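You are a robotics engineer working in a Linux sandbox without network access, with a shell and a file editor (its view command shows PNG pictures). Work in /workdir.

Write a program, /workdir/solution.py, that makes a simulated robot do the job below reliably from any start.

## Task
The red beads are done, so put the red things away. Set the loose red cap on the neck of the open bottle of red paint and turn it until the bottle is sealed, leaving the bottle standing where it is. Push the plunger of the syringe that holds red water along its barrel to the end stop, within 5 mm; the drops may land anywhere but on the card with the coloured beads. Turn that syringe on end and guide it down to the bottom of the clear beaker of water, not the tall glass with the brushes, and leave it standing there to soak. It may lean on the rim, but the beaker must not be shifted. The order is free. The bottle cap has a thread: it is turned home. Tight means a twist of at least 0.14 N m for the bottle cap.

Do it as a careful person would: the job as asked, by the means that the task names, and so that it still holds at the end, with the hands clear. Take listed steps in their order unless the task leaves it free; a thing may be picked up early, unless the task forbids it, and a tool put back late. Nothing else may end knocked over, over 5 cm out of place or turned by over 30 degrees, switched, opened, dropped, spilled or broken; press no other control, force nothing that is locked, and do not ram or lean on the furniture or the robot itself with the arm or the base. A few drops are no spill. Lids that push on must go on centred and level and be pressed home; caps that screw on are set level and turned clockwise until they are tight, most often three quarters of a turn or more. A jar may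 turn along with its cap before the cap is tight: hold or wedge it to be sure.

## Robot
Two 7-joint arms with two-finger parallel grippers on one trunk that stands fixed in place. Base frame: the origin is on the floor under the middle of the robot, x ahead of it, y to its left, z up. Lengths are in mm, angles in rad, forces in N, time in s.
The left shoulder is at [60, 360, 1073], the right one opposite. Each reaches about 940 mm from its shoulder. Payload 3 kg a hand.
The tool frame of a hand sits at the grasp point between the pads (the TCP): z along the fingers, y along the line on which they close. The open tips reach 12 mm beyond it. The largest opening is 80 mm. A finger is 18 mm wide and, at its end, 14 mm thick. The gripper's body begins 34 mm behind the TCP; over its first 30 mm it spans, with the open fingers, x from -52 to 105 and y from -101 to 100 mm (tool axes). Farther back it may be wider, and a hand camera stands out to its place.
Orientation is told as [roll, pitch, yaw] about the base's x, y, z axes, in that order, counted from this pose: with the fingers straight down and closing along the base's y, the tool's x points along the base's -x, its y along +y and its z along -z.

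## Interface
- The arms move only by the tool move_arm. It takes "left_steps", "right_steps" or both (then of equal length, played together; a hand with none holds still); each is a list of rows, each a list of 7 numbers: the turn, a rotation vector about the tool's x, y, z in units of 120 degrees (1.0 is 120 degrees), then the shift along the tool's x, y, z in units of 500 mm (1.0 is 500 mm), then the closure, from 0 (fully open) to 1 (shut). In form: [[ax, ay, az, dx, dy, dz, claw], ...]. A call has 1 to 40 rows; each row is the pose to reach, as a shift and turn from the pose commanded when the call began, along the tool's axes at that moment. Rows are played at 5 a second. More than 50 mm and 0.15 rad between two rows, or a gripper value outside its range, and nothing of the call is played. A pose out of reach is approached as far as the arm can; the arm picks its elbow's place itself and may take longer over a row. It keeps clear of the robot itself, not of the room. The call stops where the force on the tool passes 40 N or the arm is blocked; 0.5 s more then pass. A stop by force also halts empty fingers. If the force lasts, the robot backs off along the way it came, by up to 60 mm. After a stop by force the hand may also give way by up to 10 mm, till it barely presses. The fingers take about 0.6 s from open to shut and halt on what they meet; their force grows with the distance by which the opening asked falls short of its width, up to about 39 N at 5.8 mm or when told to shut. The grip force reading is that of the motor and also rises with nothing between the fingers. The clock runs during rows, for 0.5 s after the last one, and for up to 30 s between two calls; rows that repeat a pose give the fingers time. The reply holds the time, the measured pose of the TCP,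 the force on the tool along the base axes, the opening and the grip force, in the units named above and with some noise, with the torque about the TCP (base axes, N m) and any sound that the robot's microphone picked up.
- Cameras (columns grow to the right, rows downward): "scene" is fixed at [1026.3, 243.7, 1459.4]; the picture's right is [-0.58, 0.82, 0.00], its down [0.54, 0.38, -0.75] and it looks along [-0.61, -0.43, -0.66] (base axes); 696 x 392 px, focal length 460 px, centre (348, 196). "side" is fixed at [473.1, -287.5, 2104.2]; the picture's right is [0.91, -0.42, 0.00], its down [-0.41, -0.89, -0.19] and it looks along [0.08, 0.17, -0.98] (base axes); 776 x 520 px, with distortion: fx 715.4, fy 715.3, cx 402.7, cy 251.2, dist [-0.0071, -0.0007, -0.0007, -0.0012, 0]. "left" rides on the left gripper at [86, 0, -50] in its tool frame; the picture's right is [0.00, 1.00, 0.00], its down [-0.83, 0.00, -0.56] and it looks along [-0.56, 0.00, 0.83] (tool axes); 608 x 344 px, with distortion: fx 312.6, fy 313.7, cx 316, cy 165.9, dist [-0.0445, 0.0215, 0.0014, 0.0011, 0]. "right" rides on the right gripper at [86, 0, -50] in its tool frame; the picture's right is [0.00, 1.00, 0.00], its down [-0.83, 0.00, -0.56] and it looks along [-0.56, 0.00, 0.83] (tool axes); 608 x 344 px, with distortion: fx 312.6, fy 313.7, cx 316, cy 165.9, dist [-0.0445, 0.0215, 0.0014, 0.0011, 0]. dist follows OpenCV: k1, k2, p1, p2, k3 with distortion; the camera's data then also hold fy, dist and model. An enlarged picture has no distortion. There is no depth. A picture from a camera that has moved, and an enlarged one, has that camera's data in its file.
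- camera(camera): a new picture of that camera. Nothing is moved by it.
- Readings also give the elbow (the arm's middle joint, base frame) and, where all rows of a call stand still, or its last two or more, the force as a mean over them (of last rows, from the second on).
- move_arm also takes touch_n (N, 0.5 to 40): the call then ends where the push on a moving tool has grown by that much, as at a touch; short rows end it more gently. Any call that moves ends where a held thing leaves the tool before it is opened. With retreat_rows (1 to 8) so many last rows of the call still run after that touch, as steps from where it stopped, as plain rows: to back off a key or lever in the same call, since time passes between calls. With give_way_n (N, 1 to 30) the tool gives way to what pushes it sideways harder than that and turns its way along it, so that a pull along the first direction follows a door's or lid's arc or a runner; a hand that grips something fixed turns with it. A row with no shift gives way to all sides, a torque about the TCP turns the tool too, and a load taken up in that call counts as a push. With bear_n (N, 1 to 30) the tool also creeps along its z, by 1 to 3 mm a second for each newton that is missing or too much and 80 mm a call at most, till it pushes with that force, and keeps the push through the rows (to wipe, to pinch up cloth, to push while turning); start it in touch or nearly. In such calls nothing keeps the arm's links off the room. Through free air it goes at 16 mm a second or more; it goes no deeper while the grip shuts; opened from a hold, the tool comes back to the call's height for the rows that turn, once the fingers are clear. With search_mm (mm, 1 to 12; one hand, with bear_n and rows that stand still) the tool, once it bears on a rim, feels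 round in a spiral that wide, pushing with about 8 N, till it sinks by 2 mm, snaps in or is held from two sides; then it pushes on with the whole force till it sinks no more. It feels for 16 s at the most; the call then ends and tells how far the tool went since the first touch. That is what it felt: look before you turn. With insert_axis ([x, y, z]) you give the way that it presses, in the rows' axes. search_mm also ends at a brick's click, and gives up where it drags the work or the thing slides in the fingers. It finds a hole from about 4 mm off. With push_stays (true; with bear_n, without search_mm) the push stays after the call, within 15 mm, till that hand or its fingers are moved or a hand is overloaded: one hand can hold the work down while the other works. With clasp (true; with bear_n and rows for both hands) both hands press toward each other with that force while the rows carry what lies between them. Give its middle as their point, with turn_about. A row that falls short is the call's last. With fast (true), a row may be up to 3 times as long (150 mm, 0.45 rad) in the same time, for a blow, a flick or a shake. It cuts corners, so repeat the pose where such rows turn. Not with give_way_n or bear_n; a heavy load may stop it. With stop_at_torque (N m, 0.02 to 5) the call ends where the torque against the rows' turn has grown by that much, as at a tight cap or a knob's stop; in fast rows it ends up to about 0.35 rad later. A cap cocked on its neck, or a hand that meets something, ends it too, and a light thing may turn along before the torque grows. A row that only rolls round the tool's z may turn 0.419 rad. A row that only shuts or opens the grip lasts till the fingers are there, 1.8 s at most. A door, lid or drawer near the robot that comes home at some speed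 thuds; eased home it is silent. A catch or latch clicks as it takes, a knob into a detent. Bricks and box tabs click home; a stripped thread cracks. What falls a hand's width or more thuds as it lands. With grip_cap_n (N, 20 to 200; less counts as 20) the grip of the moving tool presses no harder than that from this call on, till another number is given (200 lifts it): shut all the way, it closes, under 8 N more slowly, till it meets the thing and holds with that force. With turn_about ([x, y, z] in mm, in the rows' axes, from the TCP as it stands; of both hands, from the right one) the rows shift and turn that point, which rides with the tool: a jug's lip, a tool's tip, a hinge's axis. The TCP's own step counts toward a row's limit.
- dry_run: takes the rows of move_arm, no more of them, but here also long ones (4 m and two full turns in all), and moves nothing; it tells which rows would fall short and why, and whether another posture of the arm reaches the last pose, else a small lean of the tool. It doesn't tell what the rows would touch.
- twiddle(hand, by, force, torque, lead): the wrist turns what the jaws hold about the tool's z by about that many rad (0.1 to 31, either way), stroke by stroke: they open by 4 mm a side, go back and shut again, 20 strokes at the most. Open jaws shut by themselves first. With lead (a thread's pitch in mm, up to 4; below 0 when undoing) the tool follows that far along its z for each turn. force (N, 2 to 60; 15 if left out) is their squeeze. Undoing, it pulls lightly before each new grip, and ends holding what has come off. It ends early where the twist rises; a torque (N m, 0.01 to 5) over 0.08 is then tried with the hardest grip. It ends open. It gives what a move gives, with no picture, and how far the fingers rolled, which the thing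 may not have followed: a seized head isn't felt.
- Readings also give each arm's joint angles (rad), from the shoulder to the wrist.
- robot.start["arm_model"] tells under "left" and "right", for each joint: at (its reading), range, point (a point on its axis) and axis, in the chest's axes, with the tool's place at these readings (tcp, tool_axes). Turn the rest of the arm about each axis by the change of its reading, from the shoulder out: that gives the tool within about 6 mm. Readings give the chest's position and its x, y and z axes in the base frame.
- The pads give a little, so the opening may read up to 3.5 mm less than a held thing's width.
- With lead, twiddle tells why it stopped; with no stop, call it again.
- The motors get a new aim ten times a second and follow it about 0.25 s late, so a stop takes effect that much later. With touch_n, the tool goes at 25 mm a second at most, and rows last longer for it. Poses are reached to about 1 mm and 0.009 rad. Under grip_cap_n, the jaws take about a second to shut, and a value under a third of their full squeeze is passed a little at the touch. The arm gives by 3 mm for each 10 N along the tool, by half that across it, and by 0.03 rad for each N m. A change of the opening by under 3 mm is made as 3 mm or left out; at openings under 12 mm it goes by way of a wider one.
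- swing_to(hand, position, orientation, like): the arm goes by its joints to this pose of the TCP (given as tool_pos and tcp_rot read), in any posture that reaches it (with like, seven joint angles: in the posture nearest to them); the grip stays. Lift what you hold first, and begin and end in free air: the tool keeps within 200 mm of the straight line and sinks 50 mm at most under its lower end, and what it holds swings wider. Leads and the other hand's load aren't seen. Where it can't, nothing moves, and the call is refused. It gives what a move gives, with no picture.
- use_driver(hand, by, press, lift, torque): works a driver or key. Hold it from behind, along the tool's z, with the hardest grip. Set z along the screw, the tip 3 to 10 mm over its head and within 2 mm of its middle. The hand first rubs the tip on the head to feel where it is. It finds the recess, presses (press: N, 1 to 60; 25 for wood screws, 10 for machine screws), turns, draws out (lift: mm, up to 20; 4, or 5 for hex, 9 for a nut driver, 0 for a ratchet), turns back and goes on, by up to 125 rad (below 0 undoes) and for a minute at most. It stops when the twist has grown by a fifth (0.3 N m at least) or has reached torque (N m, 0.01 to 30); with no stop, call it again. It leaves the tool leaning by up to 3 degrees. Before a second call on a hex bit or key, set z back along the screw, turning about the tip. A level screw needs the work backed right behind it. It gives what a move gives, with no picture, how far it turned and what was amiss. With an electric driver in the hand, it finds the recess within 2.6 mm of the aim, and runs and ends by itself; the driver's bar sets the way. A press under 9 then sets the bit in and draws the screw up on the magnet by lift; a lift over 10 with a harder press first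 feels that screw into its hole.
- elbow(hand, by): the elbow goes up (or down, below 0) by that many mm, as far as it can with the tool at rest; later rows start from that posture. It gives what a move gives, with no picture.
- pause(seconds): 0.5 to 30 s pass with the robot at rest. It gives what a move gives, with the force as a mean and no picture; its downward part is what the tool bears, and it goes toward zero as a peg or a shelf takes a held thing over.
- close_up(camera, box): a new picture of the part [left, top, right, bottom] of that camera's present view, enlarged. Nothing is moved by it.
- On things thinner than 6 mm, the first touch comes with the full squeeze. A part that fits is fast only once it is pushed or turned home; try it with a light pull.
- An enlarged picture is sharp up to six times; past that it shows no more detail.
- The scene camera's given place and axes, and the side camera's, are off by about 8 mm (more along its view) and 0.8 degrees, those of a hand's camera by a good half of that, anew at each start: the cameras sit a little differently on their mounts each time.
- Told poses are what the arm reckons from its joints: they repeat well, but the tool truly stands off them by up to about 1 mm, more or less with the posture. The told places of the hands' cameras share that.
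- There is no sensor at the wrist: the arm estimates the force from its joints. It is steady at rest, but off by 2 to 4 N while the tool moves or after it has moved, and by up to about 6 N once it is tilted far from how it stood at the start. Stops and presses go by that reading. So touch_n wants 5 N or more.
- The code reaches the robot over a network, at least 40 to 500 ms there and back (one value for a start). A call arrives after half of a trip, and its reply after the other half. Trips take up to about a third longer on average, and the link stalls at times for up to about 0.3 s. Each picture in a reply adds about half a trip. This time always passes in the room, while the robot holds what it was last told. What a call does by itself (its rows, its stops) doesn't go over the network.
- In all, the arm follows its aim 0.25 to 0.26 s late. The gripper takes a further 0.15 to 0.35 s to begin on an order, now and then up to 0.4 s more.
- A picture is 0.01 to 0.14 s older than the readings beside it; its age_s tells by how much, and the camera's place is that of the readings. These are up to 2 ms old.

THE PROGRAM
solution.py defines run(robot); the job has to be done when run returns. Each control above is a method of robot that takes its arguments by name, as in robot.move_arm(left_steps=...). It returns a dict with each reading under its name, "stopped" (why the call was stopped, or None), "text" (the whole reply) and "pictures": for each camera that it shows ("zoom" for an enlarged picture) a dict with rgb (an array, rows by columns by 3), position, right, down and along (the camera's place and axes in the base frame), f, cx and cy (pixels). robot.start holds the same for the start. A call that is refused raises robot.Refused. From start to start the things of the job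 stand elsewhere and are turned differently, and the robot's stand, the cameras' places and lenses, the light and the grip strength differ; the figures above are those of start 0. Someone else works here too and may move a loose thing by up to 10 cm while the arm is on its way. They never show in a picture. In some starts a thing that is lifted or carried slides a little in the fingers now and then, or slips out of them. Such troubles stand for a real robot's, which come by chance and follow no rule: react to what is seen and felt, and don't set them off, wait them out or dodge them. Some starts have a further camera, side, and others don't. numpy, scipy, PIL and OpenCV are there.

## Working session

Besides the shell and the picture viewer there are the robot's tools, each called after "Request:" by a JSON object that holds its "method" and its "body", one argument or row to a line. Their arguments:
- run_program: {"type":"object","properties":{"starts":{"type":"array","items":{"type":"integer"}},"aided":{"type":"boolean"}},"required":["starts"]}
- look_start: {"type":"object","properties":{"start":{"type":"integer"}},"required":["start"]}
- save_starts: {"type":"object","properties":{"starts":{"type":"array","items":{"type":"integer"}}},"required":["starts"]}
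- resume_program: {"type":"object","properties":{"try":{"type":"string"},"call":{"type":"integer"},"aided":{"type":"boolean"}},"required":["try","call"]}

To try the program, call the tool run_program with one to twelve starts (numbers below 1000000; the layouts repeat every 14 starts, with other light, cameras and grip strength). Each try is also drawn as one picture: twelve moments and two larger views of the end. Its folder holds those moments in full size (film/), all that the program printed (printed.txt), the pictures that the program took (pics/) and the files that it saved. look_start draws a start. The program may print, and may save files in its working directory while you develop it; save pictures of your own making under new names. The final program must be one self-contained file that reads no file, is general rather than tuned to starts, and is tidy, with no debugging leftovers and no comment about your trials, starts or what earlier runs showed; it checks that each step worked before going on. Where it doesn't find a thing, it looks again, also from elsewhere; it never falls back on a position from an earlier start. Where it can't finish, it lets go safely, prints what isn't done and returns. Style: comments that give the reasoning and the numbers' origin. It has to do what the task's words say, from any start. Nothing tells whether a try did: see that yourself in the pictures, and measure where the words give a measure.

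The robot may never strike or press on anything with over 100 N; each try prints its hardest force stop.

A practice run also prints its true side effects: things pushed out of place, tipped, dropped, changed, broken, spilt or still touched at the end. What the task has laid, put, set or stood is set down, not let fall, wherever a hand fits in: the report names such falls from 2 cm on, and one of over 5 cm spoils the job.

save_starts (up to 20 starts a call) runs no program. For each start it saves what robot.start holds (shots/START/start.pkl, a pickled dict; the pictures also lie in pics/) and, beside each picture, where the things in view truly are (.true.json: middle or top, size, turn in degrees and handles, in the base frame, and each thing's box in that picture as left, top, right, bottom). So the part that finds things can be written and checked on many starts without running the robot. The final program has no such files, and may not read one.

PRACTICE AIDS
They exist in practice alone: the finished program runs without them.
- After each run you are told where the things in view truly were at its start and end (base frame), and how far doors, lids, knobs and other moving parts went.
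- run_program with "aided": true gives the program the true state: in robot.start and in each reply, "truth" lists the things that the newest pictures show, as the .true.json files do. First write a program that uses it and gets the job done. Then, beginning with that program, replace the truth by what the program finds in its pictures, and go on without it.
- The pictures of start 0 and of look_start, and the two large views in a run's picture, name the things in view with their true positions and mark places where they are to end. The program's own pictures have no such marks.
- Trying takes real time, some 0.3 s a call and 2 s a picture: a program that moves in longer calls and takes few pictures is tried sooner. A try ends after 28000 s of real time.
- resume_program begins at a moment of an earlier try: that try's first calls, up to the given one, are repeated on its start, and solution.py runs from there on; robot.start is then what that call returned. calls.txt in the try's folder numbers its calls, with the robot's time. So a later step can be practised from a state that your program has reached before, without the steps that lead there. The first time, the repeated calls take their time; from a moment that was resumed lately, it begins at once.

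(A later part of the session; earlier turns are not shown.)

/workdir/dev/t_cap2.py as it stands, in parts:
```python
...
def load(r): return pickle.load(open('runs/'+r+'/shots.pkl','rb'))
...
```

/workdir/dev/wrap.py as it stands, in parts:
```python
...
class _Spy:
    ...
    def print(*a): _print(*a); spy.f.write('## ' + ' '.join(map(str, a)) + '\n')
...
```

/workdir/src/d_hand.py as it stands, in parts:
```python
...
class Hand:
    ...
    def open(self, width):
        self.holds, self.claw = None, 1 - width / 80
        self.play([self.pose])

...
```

```bash
cd /workdir && cat src/b_find.py src/c_calib.py; cat dev/wrap.py build.sh tools/lg
```

```text
# ------------------------------------------------------------------ finding the things

def cap_middle(axis):
    """Height of the middle of a cap that stands, or lies on its side."""
    return CAP_HEIGHT / 2 if axis[2] else CAP_RADIUS


def cap_outline(view, feet, axis, margin):
    """The redness along a cap's outline, grown by a margin: half of each end, and its sides."""
    radius, half = CAP_RADIUS + margin, CAP_HEIGHT / 2 + margin
    middles = feet + cap_middle(axis) * UP
    facing = np.where((view.position - middles) @ axis > 0, 1, -1)[..., None] * axis
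    pattern = np.vstack([arc(radius, half, 1.3, 7, math.pi), arc(radius, -half, 1.3, 7),
                         arc(radius, 0, math.pi / 2, 2)])
    return view.at(view.red, view.around(middles, pattern, facing))


def cap_score(view, feet, axis):
    """Red within the cap's outline and not beyond it."""
    inside, outside = (mean_seen(ramp(cap_outline(view, feet, axis, margin), 0.38, 0.55))
                       for margin in (-2.2, 3))
    return inside - outside


def cap_edge(view, feet, axis):
    return mean_seen(cap_outline(view, feet, axis, -0.5) - cap_outline(view, feet, axis, 0.5))


def find_cap(views, middle, half, top):
    """Foot and score of the best match to a cap whose top points that way (None: any way)."""
    axes = [top] if top is not None else [UP] + [heading(k * math.pi / 6) for k in range(6)]
    foot, _, axis = max(((*best_place(views, partial(cap_score, axis=axis), middle, half, 2.5), axis)
                         for axis in axes), key=lambda fit: fit[1])
    foot, score = best_place(views, partial(cap_score, axis=axis), foot, 3, 0.5)
    return best_place(views, partial(cap_edge, axis=axis), foot, 3, 0.15)[0], score


def behind_bottle(view, place, foot):
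    sight = np.linspace(view.position, place, 100) - foot
    return ((np.hypot(sight[:, 0], sight[:, 1]) < BOTTLE_RADIUS) & (sight[:, 2] < BOTTLE_HEIGHT)).any()


def cap_lie(views, near):
    """Foot of a fallen cap and the way that its closed top points, from views all round it."""
    axes = [UP] + [heading(angle) for angle in np.arange(0, math.pi, 0.06)]
    foot, _, axis = max(((*best_place(views, partial(cap_edge, axis=axis), near, 9, 0.6), axis)
                         for axis in axes), key=lambda fit: fit[1])
    foot, _ = best_place(views, partial(cap_edge, axis=axis), foot, 1, 0.1)
    middle, votes = foot + cap_middle(axis) * UP, 0.0
    for view in views:
        # The closed top is evenly lit; the open end is a light rim round a darker inside.
        facing = (view.position - middle) @ axis / np.linalg.norm(view.position - middle)
        rim, inside = (view.at(view.light, view.around(middle, arc(radius, CAP_HEIGHT / 2, 3, 24),
                                                       np.sign(facing) * axis)) for radius in (12.7, 10))
        print("end", round(float(mean_seen(rim - inside)), 2), round(facing, 2))
        votes += np.nan_to_num(facing ** 3 * (0.25 - mean_seen(rim - inside)))
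    return foot, axis * (1 if votes >= 0 else -1)


def bottle_score(view, feet):
    """The red collar, and the white label (z 21 to 54) between its two red bands."""
    def red(radius, z, half_angle):
        return view.at(view.red, view.around(feet, arc(radius, z, half_angle, 7)))

    collar = red(12.6, 94.5, 1.9)
    collar = collar - (red(8.5, 95.5, 1.9) + red(17, 94, 1.9)) / 2
    label = red(BOTTLE_RADIUS, 38, 0.8)
    cues = (collar, red(BOTTLE_RADIUS, 59, 0.8) - label, red(BOTTLE_RADIUS, 17, 0.8) - label)
    collar, upper, lower = (mean_seen(np.clip(cue / 0.3, -1, 1)) for cue in cues)
    return 0.45 * collar + 0.35 * upper + 0.2 * lower


def collar_edge(view, feet):
    """The near half of the collar's two edges; the far half is behind the neck."""
    def step(radius, z, half_angle):
        inner, outer = (view.at(view.red, view.around(feet, arc(radius + m, z, half_angle, 25)))
                        for m in (-0.5, 0.5))
        return mean_seen(np.clip(inner - outer, -0.2, 0.2))

    return step(14, 93.7, 1.7) - step(11, 95.7, 1.2)


def beaker_score(view, feet):
    """The beaker's rim, which shows as a thin dark ring; the rest of it is hardly seen."""
    def dark(radius):
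        ring = arc(radius, BEAKER_HEIGHT, math.pi * 19 / 20, 20)
        return mean_seen(ramp(view.at(view.dark_line, feet[..., None, :] + ring), 0.1, 0.45))

    return dark(BEAKER_RADIUS) - dark(BEAKER_RADIUS - 7)


def best_place(views, score, centre, half, step):
    """The place on a level lattice that the views agree on best, and its score."""
    grid = level_grid(centre, half, step).reshape(-1, 3)
    total, count = np.zeros(len(grid)), np.zeros(len(grid))
    for view in views:
        shown = np.flatnonzero(np.isfinite(view.at(view.red, grid + 30 * UP))
                               | np.isfinite(view.at(view.red, grid + 90 * UP)) | (step < 1))
        scores = score(view, grid[shown])
        total[shown] += np.nan_to_num(scores)
        count[shown] += np.isfinite(scores)
    # What few of many views show counts for a little less.
    mean = total / np.maximum(count + 1 - count / len(views), 1)
    return grid[mean.argmax()], mean.max()


def syringe_score(view, hubs, angles):
    """A blue hub with a pale, clear barrel behind it; `angles` point to the needle."""
    ahead = np.stack([np.cos(angles), np.sin(angles), np.zeros_like(angles)], -1)[..., None, :]

    def along(image, stations, aside=0.0):
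        points = hubs[..., None, :] + (HUB - stations)[:, None] * ahead
        return view.at(image, points + aside * np.cross(UP, ahead))

    barrel = np.arange(BARREL_FRONT + 2, FLANGE, 4.0)
    felt = np.minimum(along(view.pink, barrel, -7.5), along(view.pink, barrel, 7.5))
    pale = sum(along(view.pink, barrel, aside) for aside in (-2.5, 0, 2.5)) / 3
    hub = sum(along(view.blue, HUB + vec(-4, -2, 0, 2, 4), aside) for aside in (-1, 1)) / 2
    beyond = np.maximum(along(view.blue, HUB + vec(-9, -7, 7, 9)), 0.2)
    return (mean_seen(np.clip((felt - pale) / 0.06, -1, 1)).clip(0)
            * ((mean_seen(hub) - mean_seen(beyond)) / 0.16).clip(0)) ** 0.5


def find_syringe(views, table):
    """Hub, direction of the needle and score of the best match to the lying syringe.

    The red water does not show through the printed barrel. Of the three syringes the one
    that holds it has a blue hub, so every blue spot is tried as that hub.
    """
    best = (None, None, 0.0)
    for view in views:
        count, _, stats, middles = cv2.connectedComponentsWithStats((view.blue > 0.3).astype(np.uint8))
        spots = [k for k in range(1, count) if stats[k, cv2.CC_STAT_AREA] >= 3]
        for hub in view.on_level(view.rays(middles[spots]), table + AXIS_HEIGHT) if spots else []:
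            angle = 0.0
            for half, step, swing, count in ((0, 1, math.pi, 121), (3, 1, 0.06, 7), (1, 0.25, 0.03, 9)):
                hubs = level_grid(hub, half, step).reshape(-1, 1, 3)
                angles = angle + np.linspace(-swing, swing, count)[None]
                scores = np.nan_to_num(syringe_score(view, hubs, angles))
                i, j = np.unravel_index(scores.argmax(), scores.shape)
                hub, angle = hubs[i, 0], angles[0, j]
            if scores.max() > best[2]:
                best = (hub, heading(angle), scores.max())
    return best


def label_strip(view, foot):
    """The print on the bottle's label, unrolled by degrees of the base frame's compass."""
    angles = np.radians(np.arange(360))
    ring = BOTTLE_RADIUS * np.stack([np.cos(angles), np.sin(angles), 0 * angles], 1)
    strip = view.at(view.light, foot + ring + np.arange(24, 53.0)[:, None, None] * UP)
    towards = (view.position - foot) * vec(1, 1, 0)
    facing = ring @ towards > BOTTLE_RADIUS * np.linalg.norm(towards) * math.cos(1.0)
    # Differences along the label keep the print and drop the shading.
    return np.where(facing, np.roll(strip, 2, 1) - np.roll(strip, -2, 1), np.nan)


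def label_turn(before, after):
    """Clockwise turn of the bottle between two strips; None if they do not match."""
    degrees = np.arange(-4, 17)
    likeness = []
    for shift in degrees:
        moved = np.roll(before, -shift, 1)
        both = np.isfinite(moved + after)
        likeness.append(np.corrcoef(moved[both], after[both])[0, 1] if both.sum() > 300 else 0)
    return math.radians(degrees[np.argmax(likeness)]) if max(likeness) > 0.5 else None


def bare_felt(views, grid):
    """Which places of a lattice on the table most views show as bare felt."""
    votes = []
    for view in views:
        pink, red = view.at(view.pink, grid), view.at(view.red, grid)
        felt = (pink > 0.55 * np.nanpercentile(pink, 60)) & (red < 0.45)
        votes.append(np.where(np.isfinite(pink), felt, np.nan))
    return mean_seen(np.stack(votes, -1), 0.01) > 0.6


# ------------------------------------------------------------------ calibration

def felt_matches(views, table, reach):
    """Rays of the same felt patches in pairs of views, sought `reach` lattice steps around."""
    half, step = 18, 1.5        # patches of 55 mm at about the pictures' own resolution
    middle = np.mean([view.position for view in views], 0)
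    grid = level_grid(vec(middle[0] + 170, middle[1], table), (250, 300), step)
    maps = []
    for view in views:
        light = view.at(view.light, grid)
        shown = np.isfinite(light)
        light = np.where(shown, light, np.nanmean(light))
        grain = cv2.GaussianBlur(light, (0, 0), 0.8) - cv2.GaussianBlur(light, (0, 0), 4)
        # Clipped, so that the edges of things above the felt do not outweigh its grain.
        maps.append((np.clip(grain, -0.05, 0.05), shown))
    matches, wide = [], half + reach
    for (a, (grain_a, shown_a)), (b, (grain_b, shown_b)) in combinations(zip(views, maps), 2):
        pairs = []
        for i, j in product(*(range(wide, size - wide, 24) for size in grid.shape[:2])):
            patch = np.s_[i - half:i + half + 1, j - half:j + half + 1]
            if not (shown_a[patch].all() and shown_b[patch].all()):
                continue
            fit = cv2.matchTemplate(grain_b[i - wide:i + wide + 1, j - wide:j + wide + 1],
                                    grain_a[patch], cv2.TM_CCOEFF_NORMED)
            u, v = np.unravel_index(fit.argmax(), fit.shape)
            if fit[u, v] > 0.55 and 0 < min(u, v) and max(u, v) < 2 * reach:
                low, high = fit[[u - 1, u], [v, v - 1]], fit[[u + 1, u], [v, v + 1]]
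                shift = vec(u, v) - reach + (low - high) / (2 * (low + high - 2 * fit[u, v]))
                pairs.append((grid[i, j], grid[i, j] + step * vec(*shift, 0)))
        if pairs:
            in_a, in_b = np.swapaxes(pairs, 0, 1)
            matches.append((a, a.rays(a.project(in_a)), b, b.rays(b.project(in_b))))
    return matches


def calibrate(views, table):
    """Mount error of a hand's camera and the table's height; None if the views disagree.

    The told mount is off by up to a centimetre. With the right one, the felt looks the
    same from all poses of the hand, to about 0.2 mm.
    """
    def gaps(unknown):
        for view in views:
            view.remount(unknown[:6])
        level = unknown[6]
        on_felt = [(a.on_level(rays_a, level) - b.on_level(rays_b, level))[:, :2].ravel()
                   for a, rays_a, b, rays_b in matches]
        return np.concatenate(on_felt + [unknown[:3] / 5, unknown[3:6] / 0.01])    # stated errors

    unknown = vec(0, 0, 0, 0, 0, 0, table)
    for reach in (26, 4):
        matches = felt_matches(views, unknown[6], reach)
        if sum(len(match[1]) for match in matches) < 60:
            return None
        for scatter in (3, 0.4):
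            unknown = least_squares(gaps, unknown, loss="cauchy", f_scale=scatter,
                                    x_scale=[1, 1, 1, 0.003, 0.003, 0.003, 1]).x
        spread = np.median(np.abs(gaps(unknown)))
    return (unknown[:6], unknown[6]) if spread < 0.8 else None




# ---- development only: log every call
import sys as _sys, traceback as _tb, pickle as _pk
_run = run
_NAMES = {'bottle cap': 'cap', 'bottle of red watercolour': 'bot', 'blue-hub syringe': 'syr', 'blue-hub syringe plunger': 'plu', 'lab beaker': 'bea'}
class _Spy:
    def __init__(s, r):
        s.r = r; s.start = r.start; s.Refused = r.Refused; s.f = open('log.txt', 'w'); s.n = 0; s.T = {}; s.last = r.start; s.shots = []
    def where(s):
        return '>'.join(f.name for f in _tb.extract_stack() if f.name not in ('run', '<module>', 'call', 'where', 'play', '<genexpr>', 'go', '<lambda>', 'attempt') and f.filename == _tb.extract_stack()[-1].filename)
    def __getattr__(s, name):
        def call(**kw):
            L = getattr(s.r, name)(**kw); s.n += 1
            h = kw.get('camera') or ('left' if 'left_steps' in kw else 'right')
            tr = ''
            for t in L.get('truth') or []:
                k = _NAMES.get(t['name'])
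                if k:
                    v = (t['now'],) if k == 'plu' else (*[int(x) for x in t['centre']], int(t['yaw']), t['tilt'])
                    if s.T.get(k) != v: s.T[k] = v; tr += f' {k}{v}'.replace(', ', ',')
            if name == 'camera':
                line = f'cam {h}'
                s.shots.append(dict(n=s.n, h=h, where=s.where(), pic=L['pictures'][h], T=dict(s.T), pos=s.last.get(h + '_tool_pos'), rot=s.last.get(h + '_tcp_rot'),
                                    mount=[x.mount for x in _JOB[0].hands if x.side == h][0], table=_JOB[0].table))
            elif name in ('move_arm', 'pause'):
                s.last = L
                o = {k: v for k, v in kw.items() if not k.endswith('steps')}
                ex = ' | '.join(l for l in L['text'].split('\n') if not l.startswith(('left_', 'right_', 'chest', 'time', 'left joints', 'right joints', 'truth')))
                line = f"{h[0]} {L[h+'_tool_pos']} {L[h+'_tcp_rot']} F{L[h+'_force']} Tz{L[h+'_wrist_torque'][2]} w{L[h+'_grip_width']} {o or ''} {L['stopped'] or ''} {ex[:200] if 'as was asked' not in ex else ''}".replace(', ', ',')
            else: line = name + ' ' + str(L.get('text'))[:200]
            s.f.write(f"{s.n} t{L.get('time')} {s.where()} {line}{tr}\n"); s.f.flush()
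            return L
        return call
_JOB = []
_init = Job.__init__
def _init2(self, robot): _JOB.append(self); _init(self, robot)
Job.__init__ = _init2
_print = print
def run(robot):
    global print
    spy = _Spy(robot)
    def print(*a): _print(*a); spy.f.write('## ' + ' '.join(map(str, a)) + '\n')
    try: _run(spy)
    finally:
        _pk.dump(spy.shots, open('shots.pkl', 'wb')); spy.f.close()
#!/bin/sh
cd /workdir
cat src/a_view.py src/b_find.py src/c_calib.py src/d_hand.py src/e_job.py > solution.py
[ "$1" = dev ] && cat dev/wrap.py $2 >> solution.py
python3 -c "import ast;ast.parse(open('solution.py').read())" && wc -l solution.py
#!/bin/sh
sed -E 's/close_bottle>|soak_syringe>//; s/ t([0-9.]+|None) / /; s/stopped in row ([0-9]+).*got/TOUCH\1/; s/ +/ /g' "$1/log.txt"
```

```bash
cd /workdir && ls runs | tail -8; ls runs/016_start21; tools/lg runs/016_start21 | sed -n 25,90p | cut -c1-220
```

```text
014_start26
015_start26
016_start10
016_start2
016_start21
016_start23
016_start26
016_start27
calls.txt
film
film.png
log.txt
pics
printed.txt
shots.pkl
solution.py
25 take>pick>open r [544.5,-178.9,1028.4] [0.0,0.009,0.354] F[-2.1,-2.1,-0.7] Tz0.08 w46.0 
26 take>pick>travel r [596.8,-160.0,920.2] [0.0,-0.005,0.402] F[-1.3,-0.1,-0.8] Tz0.12 w46.0 
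27 take>pick>look cam right
28 take>pick>descend r [618.3,-151.8,920.5] [0.0,-0.003,0.402] F[-2.1,-0.2,-0.2] Tz0.07 w46.0 
29 take>pick>descend r [619.6,-151.2,819.7] [0.0,0.004,0.4] F[-1.7,-1.1,-0.9] Tz0.07 w46.0 
30 take>pick>look cam right
31 take>pick>settle r [619.1,-151.5,786.8] [0.0,0.002,0.402] F[-1.6,-2.0,-0.1] Tz0.01 w46.0 
32 take>pick>touch r [619.0,-151.3,771.5] [0.0,0.004,0.402] F[-1.0,-0.6,-1.1] Tz0.24 w46.0 {'touch_n': 5} TOUCH11 
33 take>pick>settle r [618.8,-151.2,774.1] [0.0,-0.011,0.401] F[-0.4,-0.7,-1.9] Tz0.01 w46.0 
34 take>pick>grasp>shut r [618.9,-151.2,774.2] [0.0,-0.011,0.401] F[-0.4,-0.6,-1.6] Tz-0.02 w26.8 cap(620,-151,768,-90,0)
35 seat_cap>sight_neck>travel r [618.5,-151.0,918.6] [0.0,-0.009,0.401] F[-2.5,-0.2,-2.4] Tz0.08 w26.8 cap(620,-150,912,-90,0)
36 seat_cap>sight_neck>travel r [562.6,-5.8,918.3] [-0.002,0.005,0.967] F[0.0,-1.7,-0.6] Tz0.12 w26.8 cap(563,-5,912,-58,1)
37 seat_cap>sight_neck>travel r [561.8,-7.5,903.1] [0.0,-0.005,0.974] F[-0.1,-1.0,-2.7] Tz0.03 w26.8 cap(563,-7,897,-57,0)
38 seat_cap>sight_neck>look cam right
39 seat_cap>sight_neck r [561.8,-5.3,902.4] [-0.004,-0.001,-2.588] F[-1.2,0.6,-1.2] Tz-0.06 w26.5 cap(562,-6,894,104,0)
40 seat_cap>sight_neck r [562.2,-4.1,902.3] [-0.002,0.0,-2.168] F[-1.6,0.3,-0.6] Tz0.09 w26.5 cap(562,-5,894,128,0)
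41 seat_cap>sight_neck>look cam right
42 seat_cap>settle r [562.2,-4.2,889.4] [-0.002,0.0,-2.161] F[-1.8,-0.3,-1.0] Tz0.13 w26.5 cap(562,-5,881,128,0)
43 seat_cap>settle r [562.1,-4.3,889.5] [-0.001,0.0,-2.169] F[-1.3,0.2,-0.9] Tz0.09 w26.5 
44 seat_cap>settle r [562.5,-3.2,888.4] [-0.001,0.0,-2.169] F[-1.6,-0.1,-0.5] Tz0.07 w26.5 cap(563,-4,880,128,0)
45 seat_cap>settle r [561.4,-2.7,889.7] [-0.001,0.0,-2.169] F[-1.6,0.0,-0.2] Tz0.12 w26.5 cap(562,-4,881,128,0)
46 seat_cap>settle r [562.5,-3.1,889.7] [0.007,0.002,-2.169] F[-2.2,0.0,-0.1] Tz0.09 w26.5 cap(563,-4,881,128,1)
47 seat_cap>touch r [561.8,-3.5,886.6] [0.007,0.002,-2.169] F[-2.2,-1.0,-0.6] Tz0.14 w26.5 {'touch_n': 6} TOUCH4 cap(562,-4,878,128,1)
48 seat_cap r [562.5,-1.3,886.6] [0.005,0.0,-2.182] F[-2.1,-0.9,7.9] Tz0.09 w26.7 {'bear_n': 8,'search_mm': 2.5} the right tool went since the first touch: [-0.3,1.3,0.0] bot(563,-2,815,155,2) cap(563,-2,878,127,1)
49 seat_cap r [561.9,-3.7,899.0] [-0.002,-0.007,-2.159] F[0.6,-0.1,-2.7] Tz0.02 w26.7 bot(562,-4,815,155,0) cap(562,-4,890,128,1)
50 seat_cap>sight_neck r [561.3,-4.3,901.4] [-0.003,-0.002,1.393] F[-2.0,0.1,-3.6] Tz0.03 w26.7 cap(562,-3,893,-28,1)
51 seat_cap>sight_neck r [562.0,-3.5,903.2] [0.0,-0.003,0.977] F[-0.9,1.2,-1.9] Tz0.18 w26.7 cap(563,-2,895,-52,1)
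52 seat_cap>sight_neck>look cam right
53 seat_cap>sight_neck r [561.9,-4.9,902.0] [-0.004,-0.005,-2.586] F[-1.2,-0.5,-1.1] Tz-0.02 w26.5 cap(561,-5,892,108,1)
54 seat_cap>sight_neck r [561.0,-4.6,903.0] [0.0,0.001,-2.164] F[-0.5,-0.7,-1.5] Tz0.13 w26.5 cap(561,-5,893,132,1)
55 seat_cap>sight_neck>look cam right
56 seat_cap>settle r [561.3,-4.9,888.9] [0.0,0.001,-2.166] F[-2.0,-2.3,-2.8] Tz0.12 w26.5 cap(561,-6,879,132,1)
57 seat_cap>settle r [561.2,-4.8,889.0] [0.0,0.001,-2.166] F[-2.1,-2.2,-2.6] Tz0.1 w26.5 
58 seat_cap>touch r [561.6,-4.2,887.9] [0.0,0.001,-2.166] F[-2.6,-2.7,-2.4] Tz0.03 w26.5 {'touch_n': 6} TOUCH4 cap(562,-5,878,132,1)
59 seat_cap r [561.5,-4.0,888.1] [0.007,0.005,-2.173] F[-1.3,-1.3,6.5] Tz0.03 w26.5 {'bear_n': 8,'search_mm': 2.5} the right tool went since the first touch: [0.0,0.3,0.2] bot(563,-4,815,158,1) cap(562,-5,878,131,2)
60 seat_cap r [560.5,-4.6,898.4] [0.0,-0.007,-2.154] F[-1.9,0.9,-1.7] Tz0.0 w26.5 bot(562,-4,815,158,0) cap(560,-5,888,132,1)
61 seat_cap>sight_neck r [561.0,-4.3,902.3] [0.0,-0.002,1.386] F[-0.9,0.5,-1.2] Tz0.07 w26.5 cap(562,-3,892,-25,1)
62 seat_cap>sight_neck r [561.7,-4.8,902.7] [0.002,-0.002,0.977] F[-1.2,-1.1,0.5] Tz0.01 w26.3 cap(563,-4,892,-46,0)
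63 seat_cap>sight_neck>look cam right cap(563,-3,892,-46,0)
64 seat_cap>sight_neck r [561.2,-4.8,902.2] [-0.002,-0.003,-2.583] F[-1.7,0.8,-1.3] Tz0.07 w26.3 cap(561,-5,892,110,0)
65 seat_cap>sight_neck r [561.6,-6.4,903.1] [0.003,0.0,-2.171] F[-2.9,0.3,-0.4] Tz0.14 w26.3 cap(562,-7,893,133,0)
66 seat_cap>sight_neck>look cam right cap(562,-7,892,133,0)
67 seat_cap>settle r [561.5,-4.6,889.3] [0.003,0.002,-2.161] F[-0.1,-1.2,-0.7] Tz0.09 w26.3 cap(562,-6,879,134,1)
68 seat_cap>settle r [561.4,-4.8,889.2] [0.003,0.0,-2.161] F[0.0,-1.3,-0.9] Tz0.08 w26.3 cap(561,-6,879,134,0)
69 seat_cap>settle r [560.9,-5.6,889.1] [-0.005,-0.002,-2.161] F[-0.7,-1.1,-1.3] Tz0.15 w26.3 cap(561,-7,879,134,0)
70 seat_cap>settle r [561.4,-5.0,888.9] [-0.005,-0.002,-2.169] F[-1.5,-1.4,-2.2] Tz0.09 w26.3 cap(561,-6,879,133,0)
71 seat_cap>settle r [561.4,-4.9,889.0] [0.004,0.0,-2.169] F[-1.6,-1.7,-2.5] Tz0.15 w26.3 
72 seat_cap>touch r [561.4,-4.3,888.5] [0.004,0.0,-2.169] F[-0.4,-2.6,-2.3] Tz0.02 w26.3 {'touch_n': 6} TOUCH3 cap(562,-5,878,133,0)
73 seat_cap r [560.0,-4.7,888.4] [0.005,0.0,-2.152] F[-1.2,-2.2,8.0] Tz-0.06 w26.3 {'bear_n': 8,'search_mm': 2.5} the right tool went since the first touch: [-1.3,-0.3,0.1] bot(562,-4,815,163,0) cap(560,-6,878,134,1)
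74 seat_cap r [559.9,-5.2,899.5] [-0.004,-0.002,-2.181] F[-0.3,-0.5,-0.9] Tz-0.07 w26.3 bot(562,-5,815,163,0) cap(560,-6,889,133,0)
75 seat_cap>sight_neck r [560.9,-4.9,902.3] [-0.002,0.0,1.389] F[-0.8,-1.2,0.3] Tz0.2 w26.3 cap(562,-4,892,-23,0)
76 seat_cap>sight_neck r [561.3,-4.4,902.7] [0.0,0.0,0.968] F[-2.0,-1.5,-0.7] Tz-0.06 w26.3 cap(563,-3,892,-47,0)
77 seat_cap>sight_neck>look cam right
78 seat_cap>sight_neck r [561.5,-5.9,901.7] [0.0,0.002,-2.585] F[-1.3,0.3,-3.4] Tz-0.04 w26.3 cap(561,-6,891,110,1)
79 seat_cap>sight_neck r [561.0,-5.3,902.8] [-0.005,-0.004,-2.161] F[-0.9,-0.8,-2.0] Tz0.12 w26.3 cap(561,-6,893,134,0)
80 seat_cap>sight_neck>look cam right
81 seat_cap>settle r [561.2,-5.3,889.2] [0.002,0.004,-2.163] F[-2.6,-1.4,0.1] Tz0.19 w26.3 cap(561,-6,879,134,1)
82 seat_cap>settle r [560.2,-5.2,889.3] [0.002,0.004,-2.163] F[-2.1,-0.8,-0.2] Tz0.18 w26.3 cap(560,-6,879,134,1)
83 seat_cap>settle r [560.2,-5.2,889.3] [0.002,0.004,-2.171] F[-2.3,-1.0,0.1] Tz0.16 w26.3 cap(560,-6,879,133,1)
84 seat_cap>settle r [561.0,-5.9,889.0] [0.004,-0.006,-2.171] F[-1.8,0.1,-0.8] Tz0.01 w26.3 cap(561,-7,879,133,0)
85 seat_cap>settle r [561.2,-5.6,889.3] [-0.006,0.002,-2.162] F[-0.9,0.0,0.0] Tz0.0 w26.3 cap(561,-6,879,134,1)
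86 seat_cap>touch r [561.3,-5.0,888.4] [-0.002,0.0,-2.162] F[-0.9,1.2,-1.8] Tz0.05 w26.3 {'touch_n': 6} TOUCH4 cap(561,-6,878,134,1)
87 seat_cap r [562.3,-4.4,888.2] [-0.004,0.002,-2.176] F[-2.8,0.6,8.1] Tz0.08 w26.3 {'bear_n': 8,'search_mm': 2.5} the right tool went since the first touch: [0.7,0.0,0.1] bot(562,-4,815,165,1) cap(562,-5,878,133,1)
88 seat_cap r [560.5,-5.8,899.4] [0.005,-0.005,-2.159] F[-2.3,-0.5,-0.9] Tz0.05 w26.3 bot(562,-5,815,165,0) cap(561,-7,889,134,0)
## the cap did not go over the neck
89 clear_hands>park>travel l [450.3,420.0,1129.7] [0.0,0.005,-0.002] F[0.1,0.3,0.6] Tz-0.15 w80.0 
```

```bash
cd /workdir && tools/lg runs/016_start21 | sed -n 91,200p | grep -v "look cam [a-z]*$" | cut -c1-230
```

```text
90 clear_hands>put_down>travel r [560.9,-5.9,918.5] [0.005,-0.005,-2.159] F[-1.3,0.3,-1.3] Tz0.11 w26.3 cap(561,-7,908,134,0)
91 clear_hands>put_down>travel r [614.5,-178.9,918.3] [0.0,-0.005,1.412] F[-0.3,-1.3,-1.2] Tz0.03 w26.3 cap(615,-178,908,-21,0)
92 clear_hands>put_down>travel r [636.8,-255.7,918.5] [0.0,0.002,0.18] F[-1.5,-0.1,-1.6] Tz-0.01 w26.3 cap(639,-255,908,-91,0)
93 clear_hands>put_down>travel r [638.3,-256.5,798.3] [-0.002,0.0,0.173] F[-1.3,-0.5,-0.9] Tz0.18 w26.3 cap(640,-256,788,-92,0)
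94 clear_hands>put_down>touch r [639.5,-256.5,778.6] [-0.002,0.0,0.175] F[-2.0,-1.3,-1.8] Tz0.01 w26.3 {'touch_n': 5} TOUCH12 cap(641,-256,768,-92,0)
95 clear_hands>put_down>open r [639.0,-256.4,778.6] [-0.002,0.0,0.175] F[-2.0,-1.8,-1.3] Tz-0.02 w46.3 cap(641,-255,768,-91,0)
96 clear_hands>put_down r [638.4,-256.5,817.9] [-0.002,0.0,0.175] F[-0.2,-0.1,-1.4] Tz-0.03 w46.3 
97 clear_hands>park>travel r [638.0,-256.7,919.5] [-0.002,0.0,0.173] F[-2.7,-1.8,-0.1] Tz0.11 w46.3 
98 clear_hands>park>travel r [450.9,-420.5,1129.1] [0.004,-0.007,0.005] F[-2.9,-0.3,-1.5] Tz0.12 w46.3 
99 take>pick>find>travel r [558.8,-269.8,1027.3] [-0.002,0.011,0.173] F[-2.6,-2.2,0.0] Tz0.18 w46.3 
101 take>pick>open r [558.9,-270.2,1027.5] [0.0,0.006,0.173] F[-1.9,-1.2,0.2] Tz0.26 w46.3 
102 take>pick>travel r [616.2,-262.2,920.1] [-0.007,0.002,0.206] F[-0.5,-0.8,-2.0] Tz-0.03 w46.3 
104 take>pick>descend r [640.3,-256.3,919.5] [0.005,0.002,0.197] F[-2.1,0.0,-1.6] Tz-0.03 w46.3 
105 take>pick>descend r [640.4,-256.5,819.6] [0.0,-0.003,0.197] F[-1.6,1.2,-1.3] Tz0.16 w46.3 
107 take>pick>settle r [639.5,-256.2,786.9] [0.0,-0.002,0.206] F[-1.6,-0.3,-0.6] Tz0.2 w46.3 
108 take>pick>settle r [640.5,-255.3,785.8] [0.0,-0.002,0.206] F[-1.4,-0.1,-1.0] Tz0.15 w46.3 
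109 take>pick>settle r [641.1,-255.5,786.2] [0.0,-0.002,0.195] F[-2.4,-0.5,-1.0] Tz0.02 w46.3 
110 take>pick>settle r [641.1,-255.6,786.2] [0.0,-0.002,0.197] F[-2.6,-0.6,-1.1] Tz0.0 w46.3 
111 take>pick>settle r [639.9,-256.2,787.7] [-0.004,0.009,0.204] F[-3.1,-0.8,-2.2] Tz0.14 w46.3 
112 take>pick>touch r [640.3,-255.5,771.5] [-0.002,0.005,0.203] F[-1.1,-0.7,-0.3] Tz0.22 w46.3 {'touch_n': 5} TOUCH10 
113 take>pick>settle r [640.3,-255.5,774.7] [-0.002,0.005,0.203] F[-0.6,-0.1,-1.7] Tz0.17 w46.3 
114 take>pick>grasp>shut r [640.7,-256.1,774.9] [0.004,0.002,0.201] F[-1.6,-0.1,-2.1] Tz0.31 w26.7 cap(641,-256,768,-91,0)
115 seat_cap>sight_neck>travel r [639.8,-256.1,917.7] [0.005,0.003,0.201] F[-1.6,-1.6,-1.9] Tz0.21 w26.7 cap(640,-256,911,-91,0)
116 seat_cap>sight_neck>travel r [562.6,-6.1,917.0] [-0.007,-0.003,0.967] F[-1.1,0.7,-1.2] Tz-0.04 w26.7 cap(563,-6,911,-47,1)
117 seat_cap>sight_neck>travel r [560.1,-4.6,903.0] [0.0,0.007,0.975] F[-1.7,1.0,-0.5] Tz0.12 w26.7 cap(561,-4,897,-47,0)
118 seat_cap>sight_neck>look cam right cap(561,-4,896,-47,0)
119 seat_cap>sight_neck r [560.0,-5.0,902.9] [0.0,0.0,-2.574] F[-1.6,0.1,-0.3] Tz0.17 w26.5 cap(560,-5,893,110,0)
120 seat_cap>sight_neck r [560.6,-6.3,902.5] [0.002,0.002,-2.167] F[-1.2,-1.0,-1.2] Tz0.14 w26.5 cap(561,-7,893,133,1)
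122 seat_cap>settle r [561.1,-5.8,889.0] [0.002,0.0,-2.162] F[-1.3,0.1,0.7] Tz0.04 w26.5 cap(562,-6,880,134,1)
123 seat_cap>settle r [561.0,-5.7,889.0] [0.0,0.0,-2.162] F[-1.4,0.1,0.9] Tz0.08 w26.5 
124 seat_cap>settle r [560.5,-6.3,889.0] [-0.005,0.0,-2.167] F[-0.8,0.0,-0.5] Tz0.16 w26.5 cap(561,-6,880,133,0)
125 seat_cap>settle r [560.8,-5.2,888.9] [-0.005,0.0,-2.167] F[-0.6,-0.3,-1.1] Tz0.13 w26.5 cap(561,-5,880,133,0)
126 seat_cap>settle r [560.8,-5.3,889.0] [-0.005,0.0,-2.167] F[-0.6,-0.4,-1.2] Tz0.1 w26.5 cap(561,-6,880,133,0)
127 seat_cap>touch r [561.0,-5.8,887.2] [-0.005,0.0,-2.167] F[-1.1,-0.7,-0.6] Tz-0.08 w26.5 {'touch_n': 6} TOUCH3 cap(561,-6,878,133,1)
128 seat_cap r [561.3,-4.9,877.7] [-0.004,0.009,-2.171] F[-2.2,3.0,5.0] Tz0.25 w26.5 {'bear_n': 8,'search_mm': 2.5} the right tool went since the first touch: [0.4,0.4,-0.2] bot(562,-5,815,180,0) cap(562,-5,868,133,0)
129 seat_cap r [560.9,-7.9,899.9] [0.002,-0.005,-2.164] F[-1.1,-1.3,-2.9] Tz0.08 w26.5 bot(561,-9,837,-180,1) cap(561,-8,891,134,1)
130 seat_cap>sight_neck r [560.4,-5.7,901.8] [0.002,0.007,1.383] F[-2.5,-1.4,-2.6] Tz0.08 w26.5 bot(561,-4,839,23,1) cap(561,-5,893,-23,1)
131 seat_cap>sight_neck r [561.6,-5.8,902.6] [0.002,0.0,0.976] F[-1.6,-0.7,-2.0] Tz0.1 w26.5 bot(563,-4,840,0,1) cap(562,-5,893,-46,1)
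132 seat_cap>sight_neck>look cam right cap(562,-5,894,-46,1)
133 seat_cap>sight_neck r [567.1,4.2,902.9] [-0.009,-0.002,0.97] F[-1.6,-0.1,-2.5] Tz0.13 w26.5 bot(569,5,840,0,1) cap(568,5,894,-47,1)
134 seat_cap>sight_neck>look cam right bot(569,6,840,0,1)
## missed bottle 0.6
135 seat_cap>sight_neck>find>travel r [567.0,4.8,917.8] [-0.007,-0.002,0.97] F[-0.5,0.2,-1.9] Tz0.24 w26.5 bot(569,6,855,0,1) cap(568,5,909,-47,1)
136 seat_cap>sight_neck>find>travel r [502.9,-42.8,1028.6] [-0.002,0.002,0.623] F[-0.7,-0.6,-3.6] Tz0.14 w26.5 bot(504,-42,966,-20,1) cap(504,-42,1019,-67,1)
137 seat_cap>sight_neck>find>look cam right cap(503,-42,1020,-67,1)
138 seat_cap>sight_neck>find>travel r [564.8,-74.8,1028.5] [0.003,-0.001,1.522] F[-1.6,0.3,-2.5] Tz0.11 w26.5 bot(565,-73,966,31,1) cap(565,-74,1019,-15,1)
139 seat_cap>sight_neck>find>look cam right bot(565,-74,966,31,1) cap(565,-75,1019,-15,1)
140 seat_cap>sight_neck>find>travel r [491.4,26.3,1028.5] [0.007,0.0,-0.27] F[-1.9,-0.8,-3.4] Tz0.02 w26.5 bot(493,26,966,-71,1) cap(492,26,1019,-118,1)
141 seat_cap>sight_neck>find>look cam right bot(493,27,966,-71,1)
142 seat_cap>sight_neck>find>survey>travel l [480.5,239.5,1100.3] [0.003,0.0,0.002] F[-0.4,0.6,0.5] Tz-0.02 w80.0 bot(493,26,966,-72,1)
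144 seat_cap>sight_neck>find>survey>travel l [603.3,189.1,1055.8] [-0.049,0.023,0.91] F[-0.9,0.9,-0.3] Tz-0.04 w80.0 stopped in row 8 (left hand): the force on the tool passed its limit at 51 N (the readings are from after the sto
## stopped in row 8 (left hand): the force on the tool passed its limit at 51 N (the readings are from after the stop) (hand on the other arm); the commanded pose is now the measured one
145 clear_hands>park>travel l [446.7,416.8,1134.5] [0.007,0.005,0.01] F[-0.7,0.5,-0.3] Tz-0.12 w80.0 stops so far: 1,the hardest at 51 N bot(499,13,960,-80,6) cap(504,11,1013,-126,6)
```

```bash
cd /workdir && tools/lg runs/016_start27 | sed -n 33,135p | grep -E "touch|search|##|grasp|look" | cut -c1-250
```

```text
33 take>pick>touch l [570.9,-200.1,772.6] [0.004,0.0,-0.785] F[0.2,0.1,1.2] Tz0.02 w46.1 {'touch_n': 5} TOUCH11 
35 take>pick>grasp>shut l [571.7,-200.4,775.6] [-0.005,0.002,-0.775] F[-0.9,-0.1,-0.7] Tz0.02 w26.6 cap(571,-199,768,-90,0)
39 seat_cap>sight_neck>look cam left cap(744,24,896,-142,0)
42 seat_cap>sight_neck>look cam left
48 seat_cap>touch l [745.8,22.5,885.5] [-0.003,0.0,1.478] F[0.4,0.6,0.4] Tz0.02 w26.6 {'touch_n': 6} TOUCH6 cap(746,21,878,39,0)
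49 seat_cap l [743.7,22.9,885.9] [-0.009,0.0,1.485] F[1.0,-0.8,7.7] Tz-0.03 w26.6 {'bear_n': 8,'search_mm': 2.5} the left tool went since the first touch: [-2.3,0.9,0.3] bot(743,24,815,40,2) cap(744,22,878,39,0)
53 seat_cap>sight_neck>look cam left
56 seat_cap>sight_neck>look cam left cap(744,22,896,38,0)
62 seat_cap>touch l [745.8,22.7,885.4] [0.002,0.002,1.473] F[0.3,-1.2,0.8] Tz-0.12 w26.6 {'touch_n': 6} TOUCH6 cap(745,22,878,39,1)
63 seat_cap l [743.5,22.8,885.9] [-0.009,0.0,1.484] F[0.9,-0.1,8.9] Tz0.06 w26.6 {'bear_n': 8,'search_mm': 2.5} the left tool went since the first touch: [-2.6,0.4,0.2] bot(744,22,816,41,2) cap(743,22,878,39,1)
67 seat_cap>sight_neck>look cam left
70 seat_cap>sight_neck>look cam left cap(747,21,896,38,1)
76 seat_cap>touch l [747.2,20.9,885.5] [-0.002,-0.002,1.47] F[0.2,-0.4,0.5] Tz0.0 w26.6 {'touch_n': 6} TOUCH6 cap(747,20,878,38,1)
77 seat_cap l [748.2,20.7,885.5] [-0.004,0.005,1.454] F[-2.0,-2.0,8.2] Tz0.01 w26.6 {'bear_n': 8,'search_mm': 2.5} the left tool went since the first touch: [1.2,0.1,0.1] bot(746,22,815,43,0) cap(748,20,878,37,0)
81 seat_cap>sight_neck>look cam left
84 seat_cap>sight_neck>look cam left
90 seat_cap>touch l [747.1,20.3,885.4] [0.005,-0.004,1.471] F[0.7,-0.5,0.3] Tz0.0 w26.6 {'touch_n': 6} TOUCH6 cap(747,19,878,38,1)
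91 seat_cap l [745.0,20.3,885.8] [-0.002,-0.005,1.487] F[1.4,-1.0,6.3] Tz-0.13 w26.6 {'bear_n': 8,'search_mm': 2.5} the left tool went since the first touch: [-2.5,0.0,0.4] bot(745,22,815,43,2) cap(745,19,878,39,1)
## the cap did not go over the neck
97 clear_hands>put_down>touch l [758.9,204.1,775.5] [-0.002,0.004,-0.225] F[1.3,-0.4,0.3] Tz-0.04 w26.6 {'touch_n': 5} TOUCH15 cap(757,204,768,-59,0)
103 take>pick>find>look cam left
106 take>pick>look cam left
109 take>pick>look cam left
111 take>pick>touch l [758.4,204.5,772.4] [0.002,0.0,-0.183] F[0.4,-1.3,0.2] Tz0.05 w45.6 {'touch_n': 5} TOUCH10 
117 take>pick>grasp>shut l [758.3,204.3,775.6] [-0.002,0.002,-0.189] F[0.6,0.0,-0.2] Tz0.01 w26.6 cap(757,205,768,-59,0)
121 seat_cap>sight_neck>look cam left
124 seat_cap>sight_neck>look cam left
130 seat_cap>touch l [748.2,20.4,885.4] [-0.005,0.002,1.468] F[-0.2,0.1,1.8] Tz0.06 w26.6 {'touch_n': 6} TOUCH6 cap(748,19,878,36,0)
131 seat_cap l [747.7,20.5,885.5] [-0.001,0.0,1.459] F[0.0,-1.9,6.6] Tz0.09 w26.5 {'bear_n': 8,'search_mm': 2.5} the left tool went since the first touch: [-0.8,0.5,0.0] bot(746,21,815,45,1) cap(747,19,878,35,0)
```

```bash
cd /workdir && python3 - <<'E'
import json,glob
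f=sorted(glob.glob('shots/0/pics/*.true.json'))[0]
d=json.load(open(f))
for t in (d if isinstance(d,list) else d.get('things',d)):
    if 'cap' in t['name'] or 'red water' in t['name']: print(t)
E
grep -h -E "seat_cap>touch|seat_cap [lr].*search" runs/01[2-6]*/log.txt | sed -E 's/close_bottle>//' | cut -c1-210 | awk '{print}' | head -50
```

```text
{'name': 'bottle of red watercolour', 'centre': [626.0, -417.0, 815.0], 'size': [42.0, 42.0, 110.0], 'yaw': 133.0, 'tilt': 0, 'foot_top_z': [760.0, 870.0], 'box': [30, 193, 91, 249]}
{'name': 'bottle cap', 'centre': [670.0, -200.0, 768.0], 'size': [28.0, 28.0, 16.0], 'yaw': -90.0, 'tilt': 0, 'foot_top_z': [760.0, 776.0], 'box': [186, 212, 203, 228]}
49 t64.3 attempt>seat_cap>touch r [837.4,-150.7,885.6] [0.002,0.0,-2.515] F[-0.1,0.1,0.0] Tz-0.07 w26.6 {'touch_n': 6} stopped in row 5 (right hand): the force on the tool changed by as much as was asked; the c
63 t86.6 attempt>seat_cap>touch r [837.1,-151.5,876.1] [-0.002,-0.004,-2.522] F[0.6,0.5,0.0] Tz-0.02 w26.6 {'touch_n': 6} stopped in row 9 (right hand): the force on the tool changed by as much as was asked; th
50 t67.9 attempt>seat_cap>touch r [562.0,-3.1,884.0] [0.003,-0.003,-2.169] F[-1.5,-0.4,-0.4] Tz0.18 w26.8 {'touch_n': 6} stopped in row 5 (right hand): the force on the tool changed by as much as was asked; the
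48 t65.5 seat_cap>touch r [836.7,-151.7,877.2] [0.002,-0.005,-2.52] F[0.5,-0.1,1.2] Tz0.02 w26.6 {'touch_n': 6} stopped in row 9 (right hand): the force on the tool changed by as much as was asked; the commande
49 t63.8 seat_cap>touch r [789.8,-102.9,876.5] [0.0,0.003,-2.447] F[-0.4,-0.5,5.6] Tz-0.02 w26.8 {'touch_n': 6}   bot(790,-104,815,125,0) cap(790,-104,869,119,0)
47 t65.0 seat_cap>touch r [561.8,-3.5,886.6] [0.007,0.002,-2.169] F[-2.2,-1.0,-0.6] Tz0.14 w26.5 {'touch_n': 6} stopped in row 4 (right hand): the force on the tool changed by as much as was asked; the commande
48 t82.2 seat_cap r [562.5,-1.3,886.6] [0.005,0.0,-2.182] F[-2.1,-0.9,7.9] Tz0.09 w26.7 {'bear_n': 8,'search_mm': 2.5}  the right tool went since the first touch: [-0.3,1.3,0.0] bot(563,-2,815,155,2) cap(563,-2
58 t98.7 seat_cap>touch r [561.6,-4.2,887.9] [0.0,0.001,-2.166] F[-2.6,-2.7,-2.4] Tz0.03 w26.5 {'touch_n': 6} stopped in row 4 (right hand): the force on the tool changed by as much as was asked; the commanded 
59 t115.9 seat_cap r [561.5,-4.0,888.1] [0.007,0.005,-2.173] F[-1.3,-1.3,6.5] Tz0.03 w26.5 {'bear_n': 8,'search_mm': 2.5}  the right tool went since the first touch: [0.0,0.3,0.2] bot(563,-4,815,158,1) cap(562,
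72 t134.8 seat_cap>touch r [561.4,-4.3,888.5] [0.004,0.0,-2.169] F[-0.4,-2.6,-2.3] Tz0.02 w26.3 {'touch_n': 6} stopped in row 3 (right hand): the force on the tool changed by as much as was asked; the commanded
73 t152.1 seat_cap r [560.0,-4.7,888.4] [0.005,0.0,-2.152] F[-1.2,-2.2,8.0] Tz-0.06 w26.3 {'bear_n': 8,'search_mm': 2.5}  the right tool went since the first touch: [-1.3,-0.3,0.1] bot(562,-4,815,163,0) cap(560
86 t171.1 seat_cap>touch r [561.3,-5.0,888.4] [-0.002,0.0,-2.162] F[-0.9,1.2,-1.8] Tz0.05 w26.3 {'touch_n': 6} stopped in row 4 (right hand): the force on the tool changed by as much as was asked; the commanded
87 t188.4 seat_cap r [562.3,-4.4,888.2] [-0.004,0.002,-2.176] F[-2.8,0.6,8.1] Tz0.08 w26.3 {'bear_n': 8,'search_mm': 2.5}  the right tool went since the first touch: [0.7,0.0,0.1] bot(562,-4,815,165,1) cap(562,
127 t245.5 seat_cap>touch r [561.0,-5.8,887.2] [-0.005,0.0,-2.167] F[-1.1,-0.7,-0.6] Tz-0.08 w26.5 {'touch_n': 6} stopped in row 3 (right hand): the force on the tool changed by as much as was asked; the comman
128 t263.3 seat_cap r [561.3,-4.9,877.7] [-0.004,0.009,-2.171] F[-2.2,3.0,5.0] Tz0.25 w26.5 {'bear_n': 8,'search_mm': 2.5}  the right tool went since the first touch: [0.4,0.4,-0.2] bot(562,-5,815,180,0) cap(56
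70 t106.4 seat_cap>touch r [640.5,-289.1,876.2] [-0.002,-0.002,-2.662] F[-0.6,-0.1,-0.3] Tz0.09 w26.6 {'touch_n': 6} stopped in row 8 (right hand): the force on the tool changed by as much as was asked; the com
49 t70.8 seat_cap>touch r [660.4,-435.5,875.8] [-0.002,0.002,-2.908] F[-0.1,2.4,1.3] Tz0.19 w26.7 {'touch_n': 6} stopped in row 9 (right hand): the force on the tool changed by as much as was asked; the command
48 t70.1 seat_cap>touch l [745.8,22.5,885.5] [-0.003,0.0,1.478] F[0.4,0.6,0.4] Tz0.02 w26.6 {'touch_n': 6} stopped in row 6 (left hand): the force on the tool changed by as much as was asked; the commanded pose
49 t87.4 seat_cap l [743.7,22.9,885.9] [-0.009,0.0,1.485] F[1.0,-0.8,7.7] Tz-0.03 w26.6 {'bear_n': 8,'search_mm': 2.5}  the left tool went since the first touch: [-2.3,0.9,0.3] bot(743,24,815,40,2) cap(744,22,8
62 t107.8 seat_cap>touch l [745.8,22.7,885.4] [0.002,0.002,1.473] F[0.3,-1.2,0.8] Tz-0.12 w26.6 {'touch_n': 6} stopped in row 6 (left hand): the force on the tool changed by as much as was asked; the commanded 
63 t125.1 seat_cap l [743.5,22.8,885.9] [-0.009,0.0,1.484] F[0.9,-0.1,8.9] Tz0.06 w26.6 {'bear_n': 8,'search_mm': 2.5}  the left tool went since the first touch: [-2.6,0.4,0.2] bot(744,22,816,41,2) cap(743,22,8
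76 t145.1 seat_cap>touch l [747.2,20.9,885.5] [-0.002,-0.002,1.47] F[0.2,-0.4,0.5] Tz0.0 w26.6 {'touch_n': 6} stopped in row 6 (left hand): the force on the tool changed by as much as was asked; the commanded p
77 t162.4 seat_cap l [748.2,20.7,885.5] [-0.004,0.005,1.454] F[-2.0,-2.0,8.2] Tz0.01 w26.6 {'bear_n': 8,'search_mm': 2.5}  the left tool went since the first touch: [1.2,0.1,0.1] bot(746,22,815,43,0) cap(748,20
90 t182.7 seat_cap>touch l [747.1,20.3,885.4] [0.005,-0.004,1.471] F[0.7,-0.5,0.3] Tz0.0 w26.6 {'touch_n': 6} stopped in row 6 (left hand): the force on the tool changed by as much as was asked; the commanded p
91 t200.0 seat_cap l [745.0,20.3,885.8] [-0.002,-0.005,1.487] F[1.4,-1.0,6.3] Tz-0.13 w26.6 {'bear_n': 8,'search_mm': 2.5}  the left tool went since the first touch: [-2.5,0.0,0.4] bot(745,22,815,43,2) cap(745,
130 t258.5 seat_cap>touch l [748.2,20.4,885.4] [-0.005,0.002,1.468] F[-0.2,0.1,1.8] Tz0.06 w26.6 {'touch_n': 6} stopped in row 6 (left hand): the force on the tool changed by as much as was asked; the commanded
131 t275.8 seat_cap l [747.7,20.5,885.5] [-0.001,0.0,1.459] F[0.0,-1.9,6.6] Tz0.09 w26.5 {'bear_n': 8,'search_mm': 2.5}  the left tool went since the first touch: [-0.8,0.5,0.0] bot(746,21,815,45,1) cap(747,19,
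144 t296.1 seat_cap>touch l [748.1,19.6,885.6] [-0.003,-0.003,1.466] F[0.0,0.2,0.1] Tz-0.03 w26.5 {'touch_n': 6} stopped in row 6 (left hand): the force on the tool changed by as much as was asked; the commande
145 t313.4 seat_cap l [748.2,19.5,885.6] [-0.005,0.0,1.455] F[-1.3,-3.7,5.7] Tz-0.01 w26.5 {'bear_n': 8,'search_mm': 2.5}  the left tool went since the first touch: [0.1,-0.1,0.0] bot(747,21,815,43,0) cap(748,1
158 t333.7 seat_cap>touch l [748.4,19.8,885.7] [-0.003,-0.006,1.471] F[0.2,-0.2,0.5] Tz0.09 w26.5 {'touch_n': 6} stopped in row 5 (left hand): the force on the tool changed by as much as was asked; the commande
159 t351.0 seat_cap l [749.3,19.2,885.5] [-0.004,-0.002,1.456] F[-0.4,-2.2,6.5] Tz0.08 w26.6 {'bear_n': 8,'search_mm': 2.5}  the left tool went since the first touch: [0.3,-0.1,-0.1] bot(747,20,815,45,0) cap(74
172 t371.9 seat_cap>touch l [747.8,20.3,876.2] [0.002,-0.004,1.47] F[-0.4,-0.4,0.4] Tz0.05 w26.5 {'touch_n': 6} stopped in row 9 (left hand): the force on the tool changed by as much as was asked; the commanded
```

```bash
cd /workdir && cat tools/mont.py | head -30; python3 - <<'E'
import pickle,cv2,numpy as np
S=pickle.load(open('runs/016_start27/shots.pkl','rb'))
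sel=[s for s in S if 'sight_neck' in s['where']]
print([(s['n']) for s in sel])
ims=[]
for s in sel[:2]:
    im=np.asarray(s['pic']['rgb'])[140:344,200:430]
    ims.append(cv2.resize(im,None,fx=3,fy=3,interpolation=cv2.INTER_CUBIC))
cv2.imwrite('view/seat1.png',np.hstack(ims)[...,::-1])
E
```

```text
import pickle, sys, numpy as np
from PIL import Image, ImageDraw
def mont(ims, cols, out, w=None):
    W=max(i.shape[1] for i in ims); H=max(i.shape[0] for i in ims)
    rows=(len(ims)+cols-1)//cols
    M=np.zeros((rows*H,cols*W,3),np.uint8)
    for k,i in enumerate(ims):
        r,c=divmod(k,cols); M[r*H:r*H+i.shape[0],c*W:c*W+i.shape[1]]=i
    im=Image.fromarray(M)
    if w: im=im.resize((w,int(w*M.shape[0]/M.shape[1])),Image.LANCZOS)
    im.save(out)
if __name__=='__main__':
    for cam in ['scene','side','left','right']:
        for a,b in [(0,6),(6,14)]:
            ims=[pickle.load(open(f'shots/{s}/start.pkl','rb'))['pictures'][cam]['rgb'] for s in range(a,b)]
            mont(ims,3,f'view/m_{cam}_{a}.png')
[39, 42, 53, 56, 67, 70, 81, 84, 121, 124, 135, 138, 149, 152, 163, 166]
```

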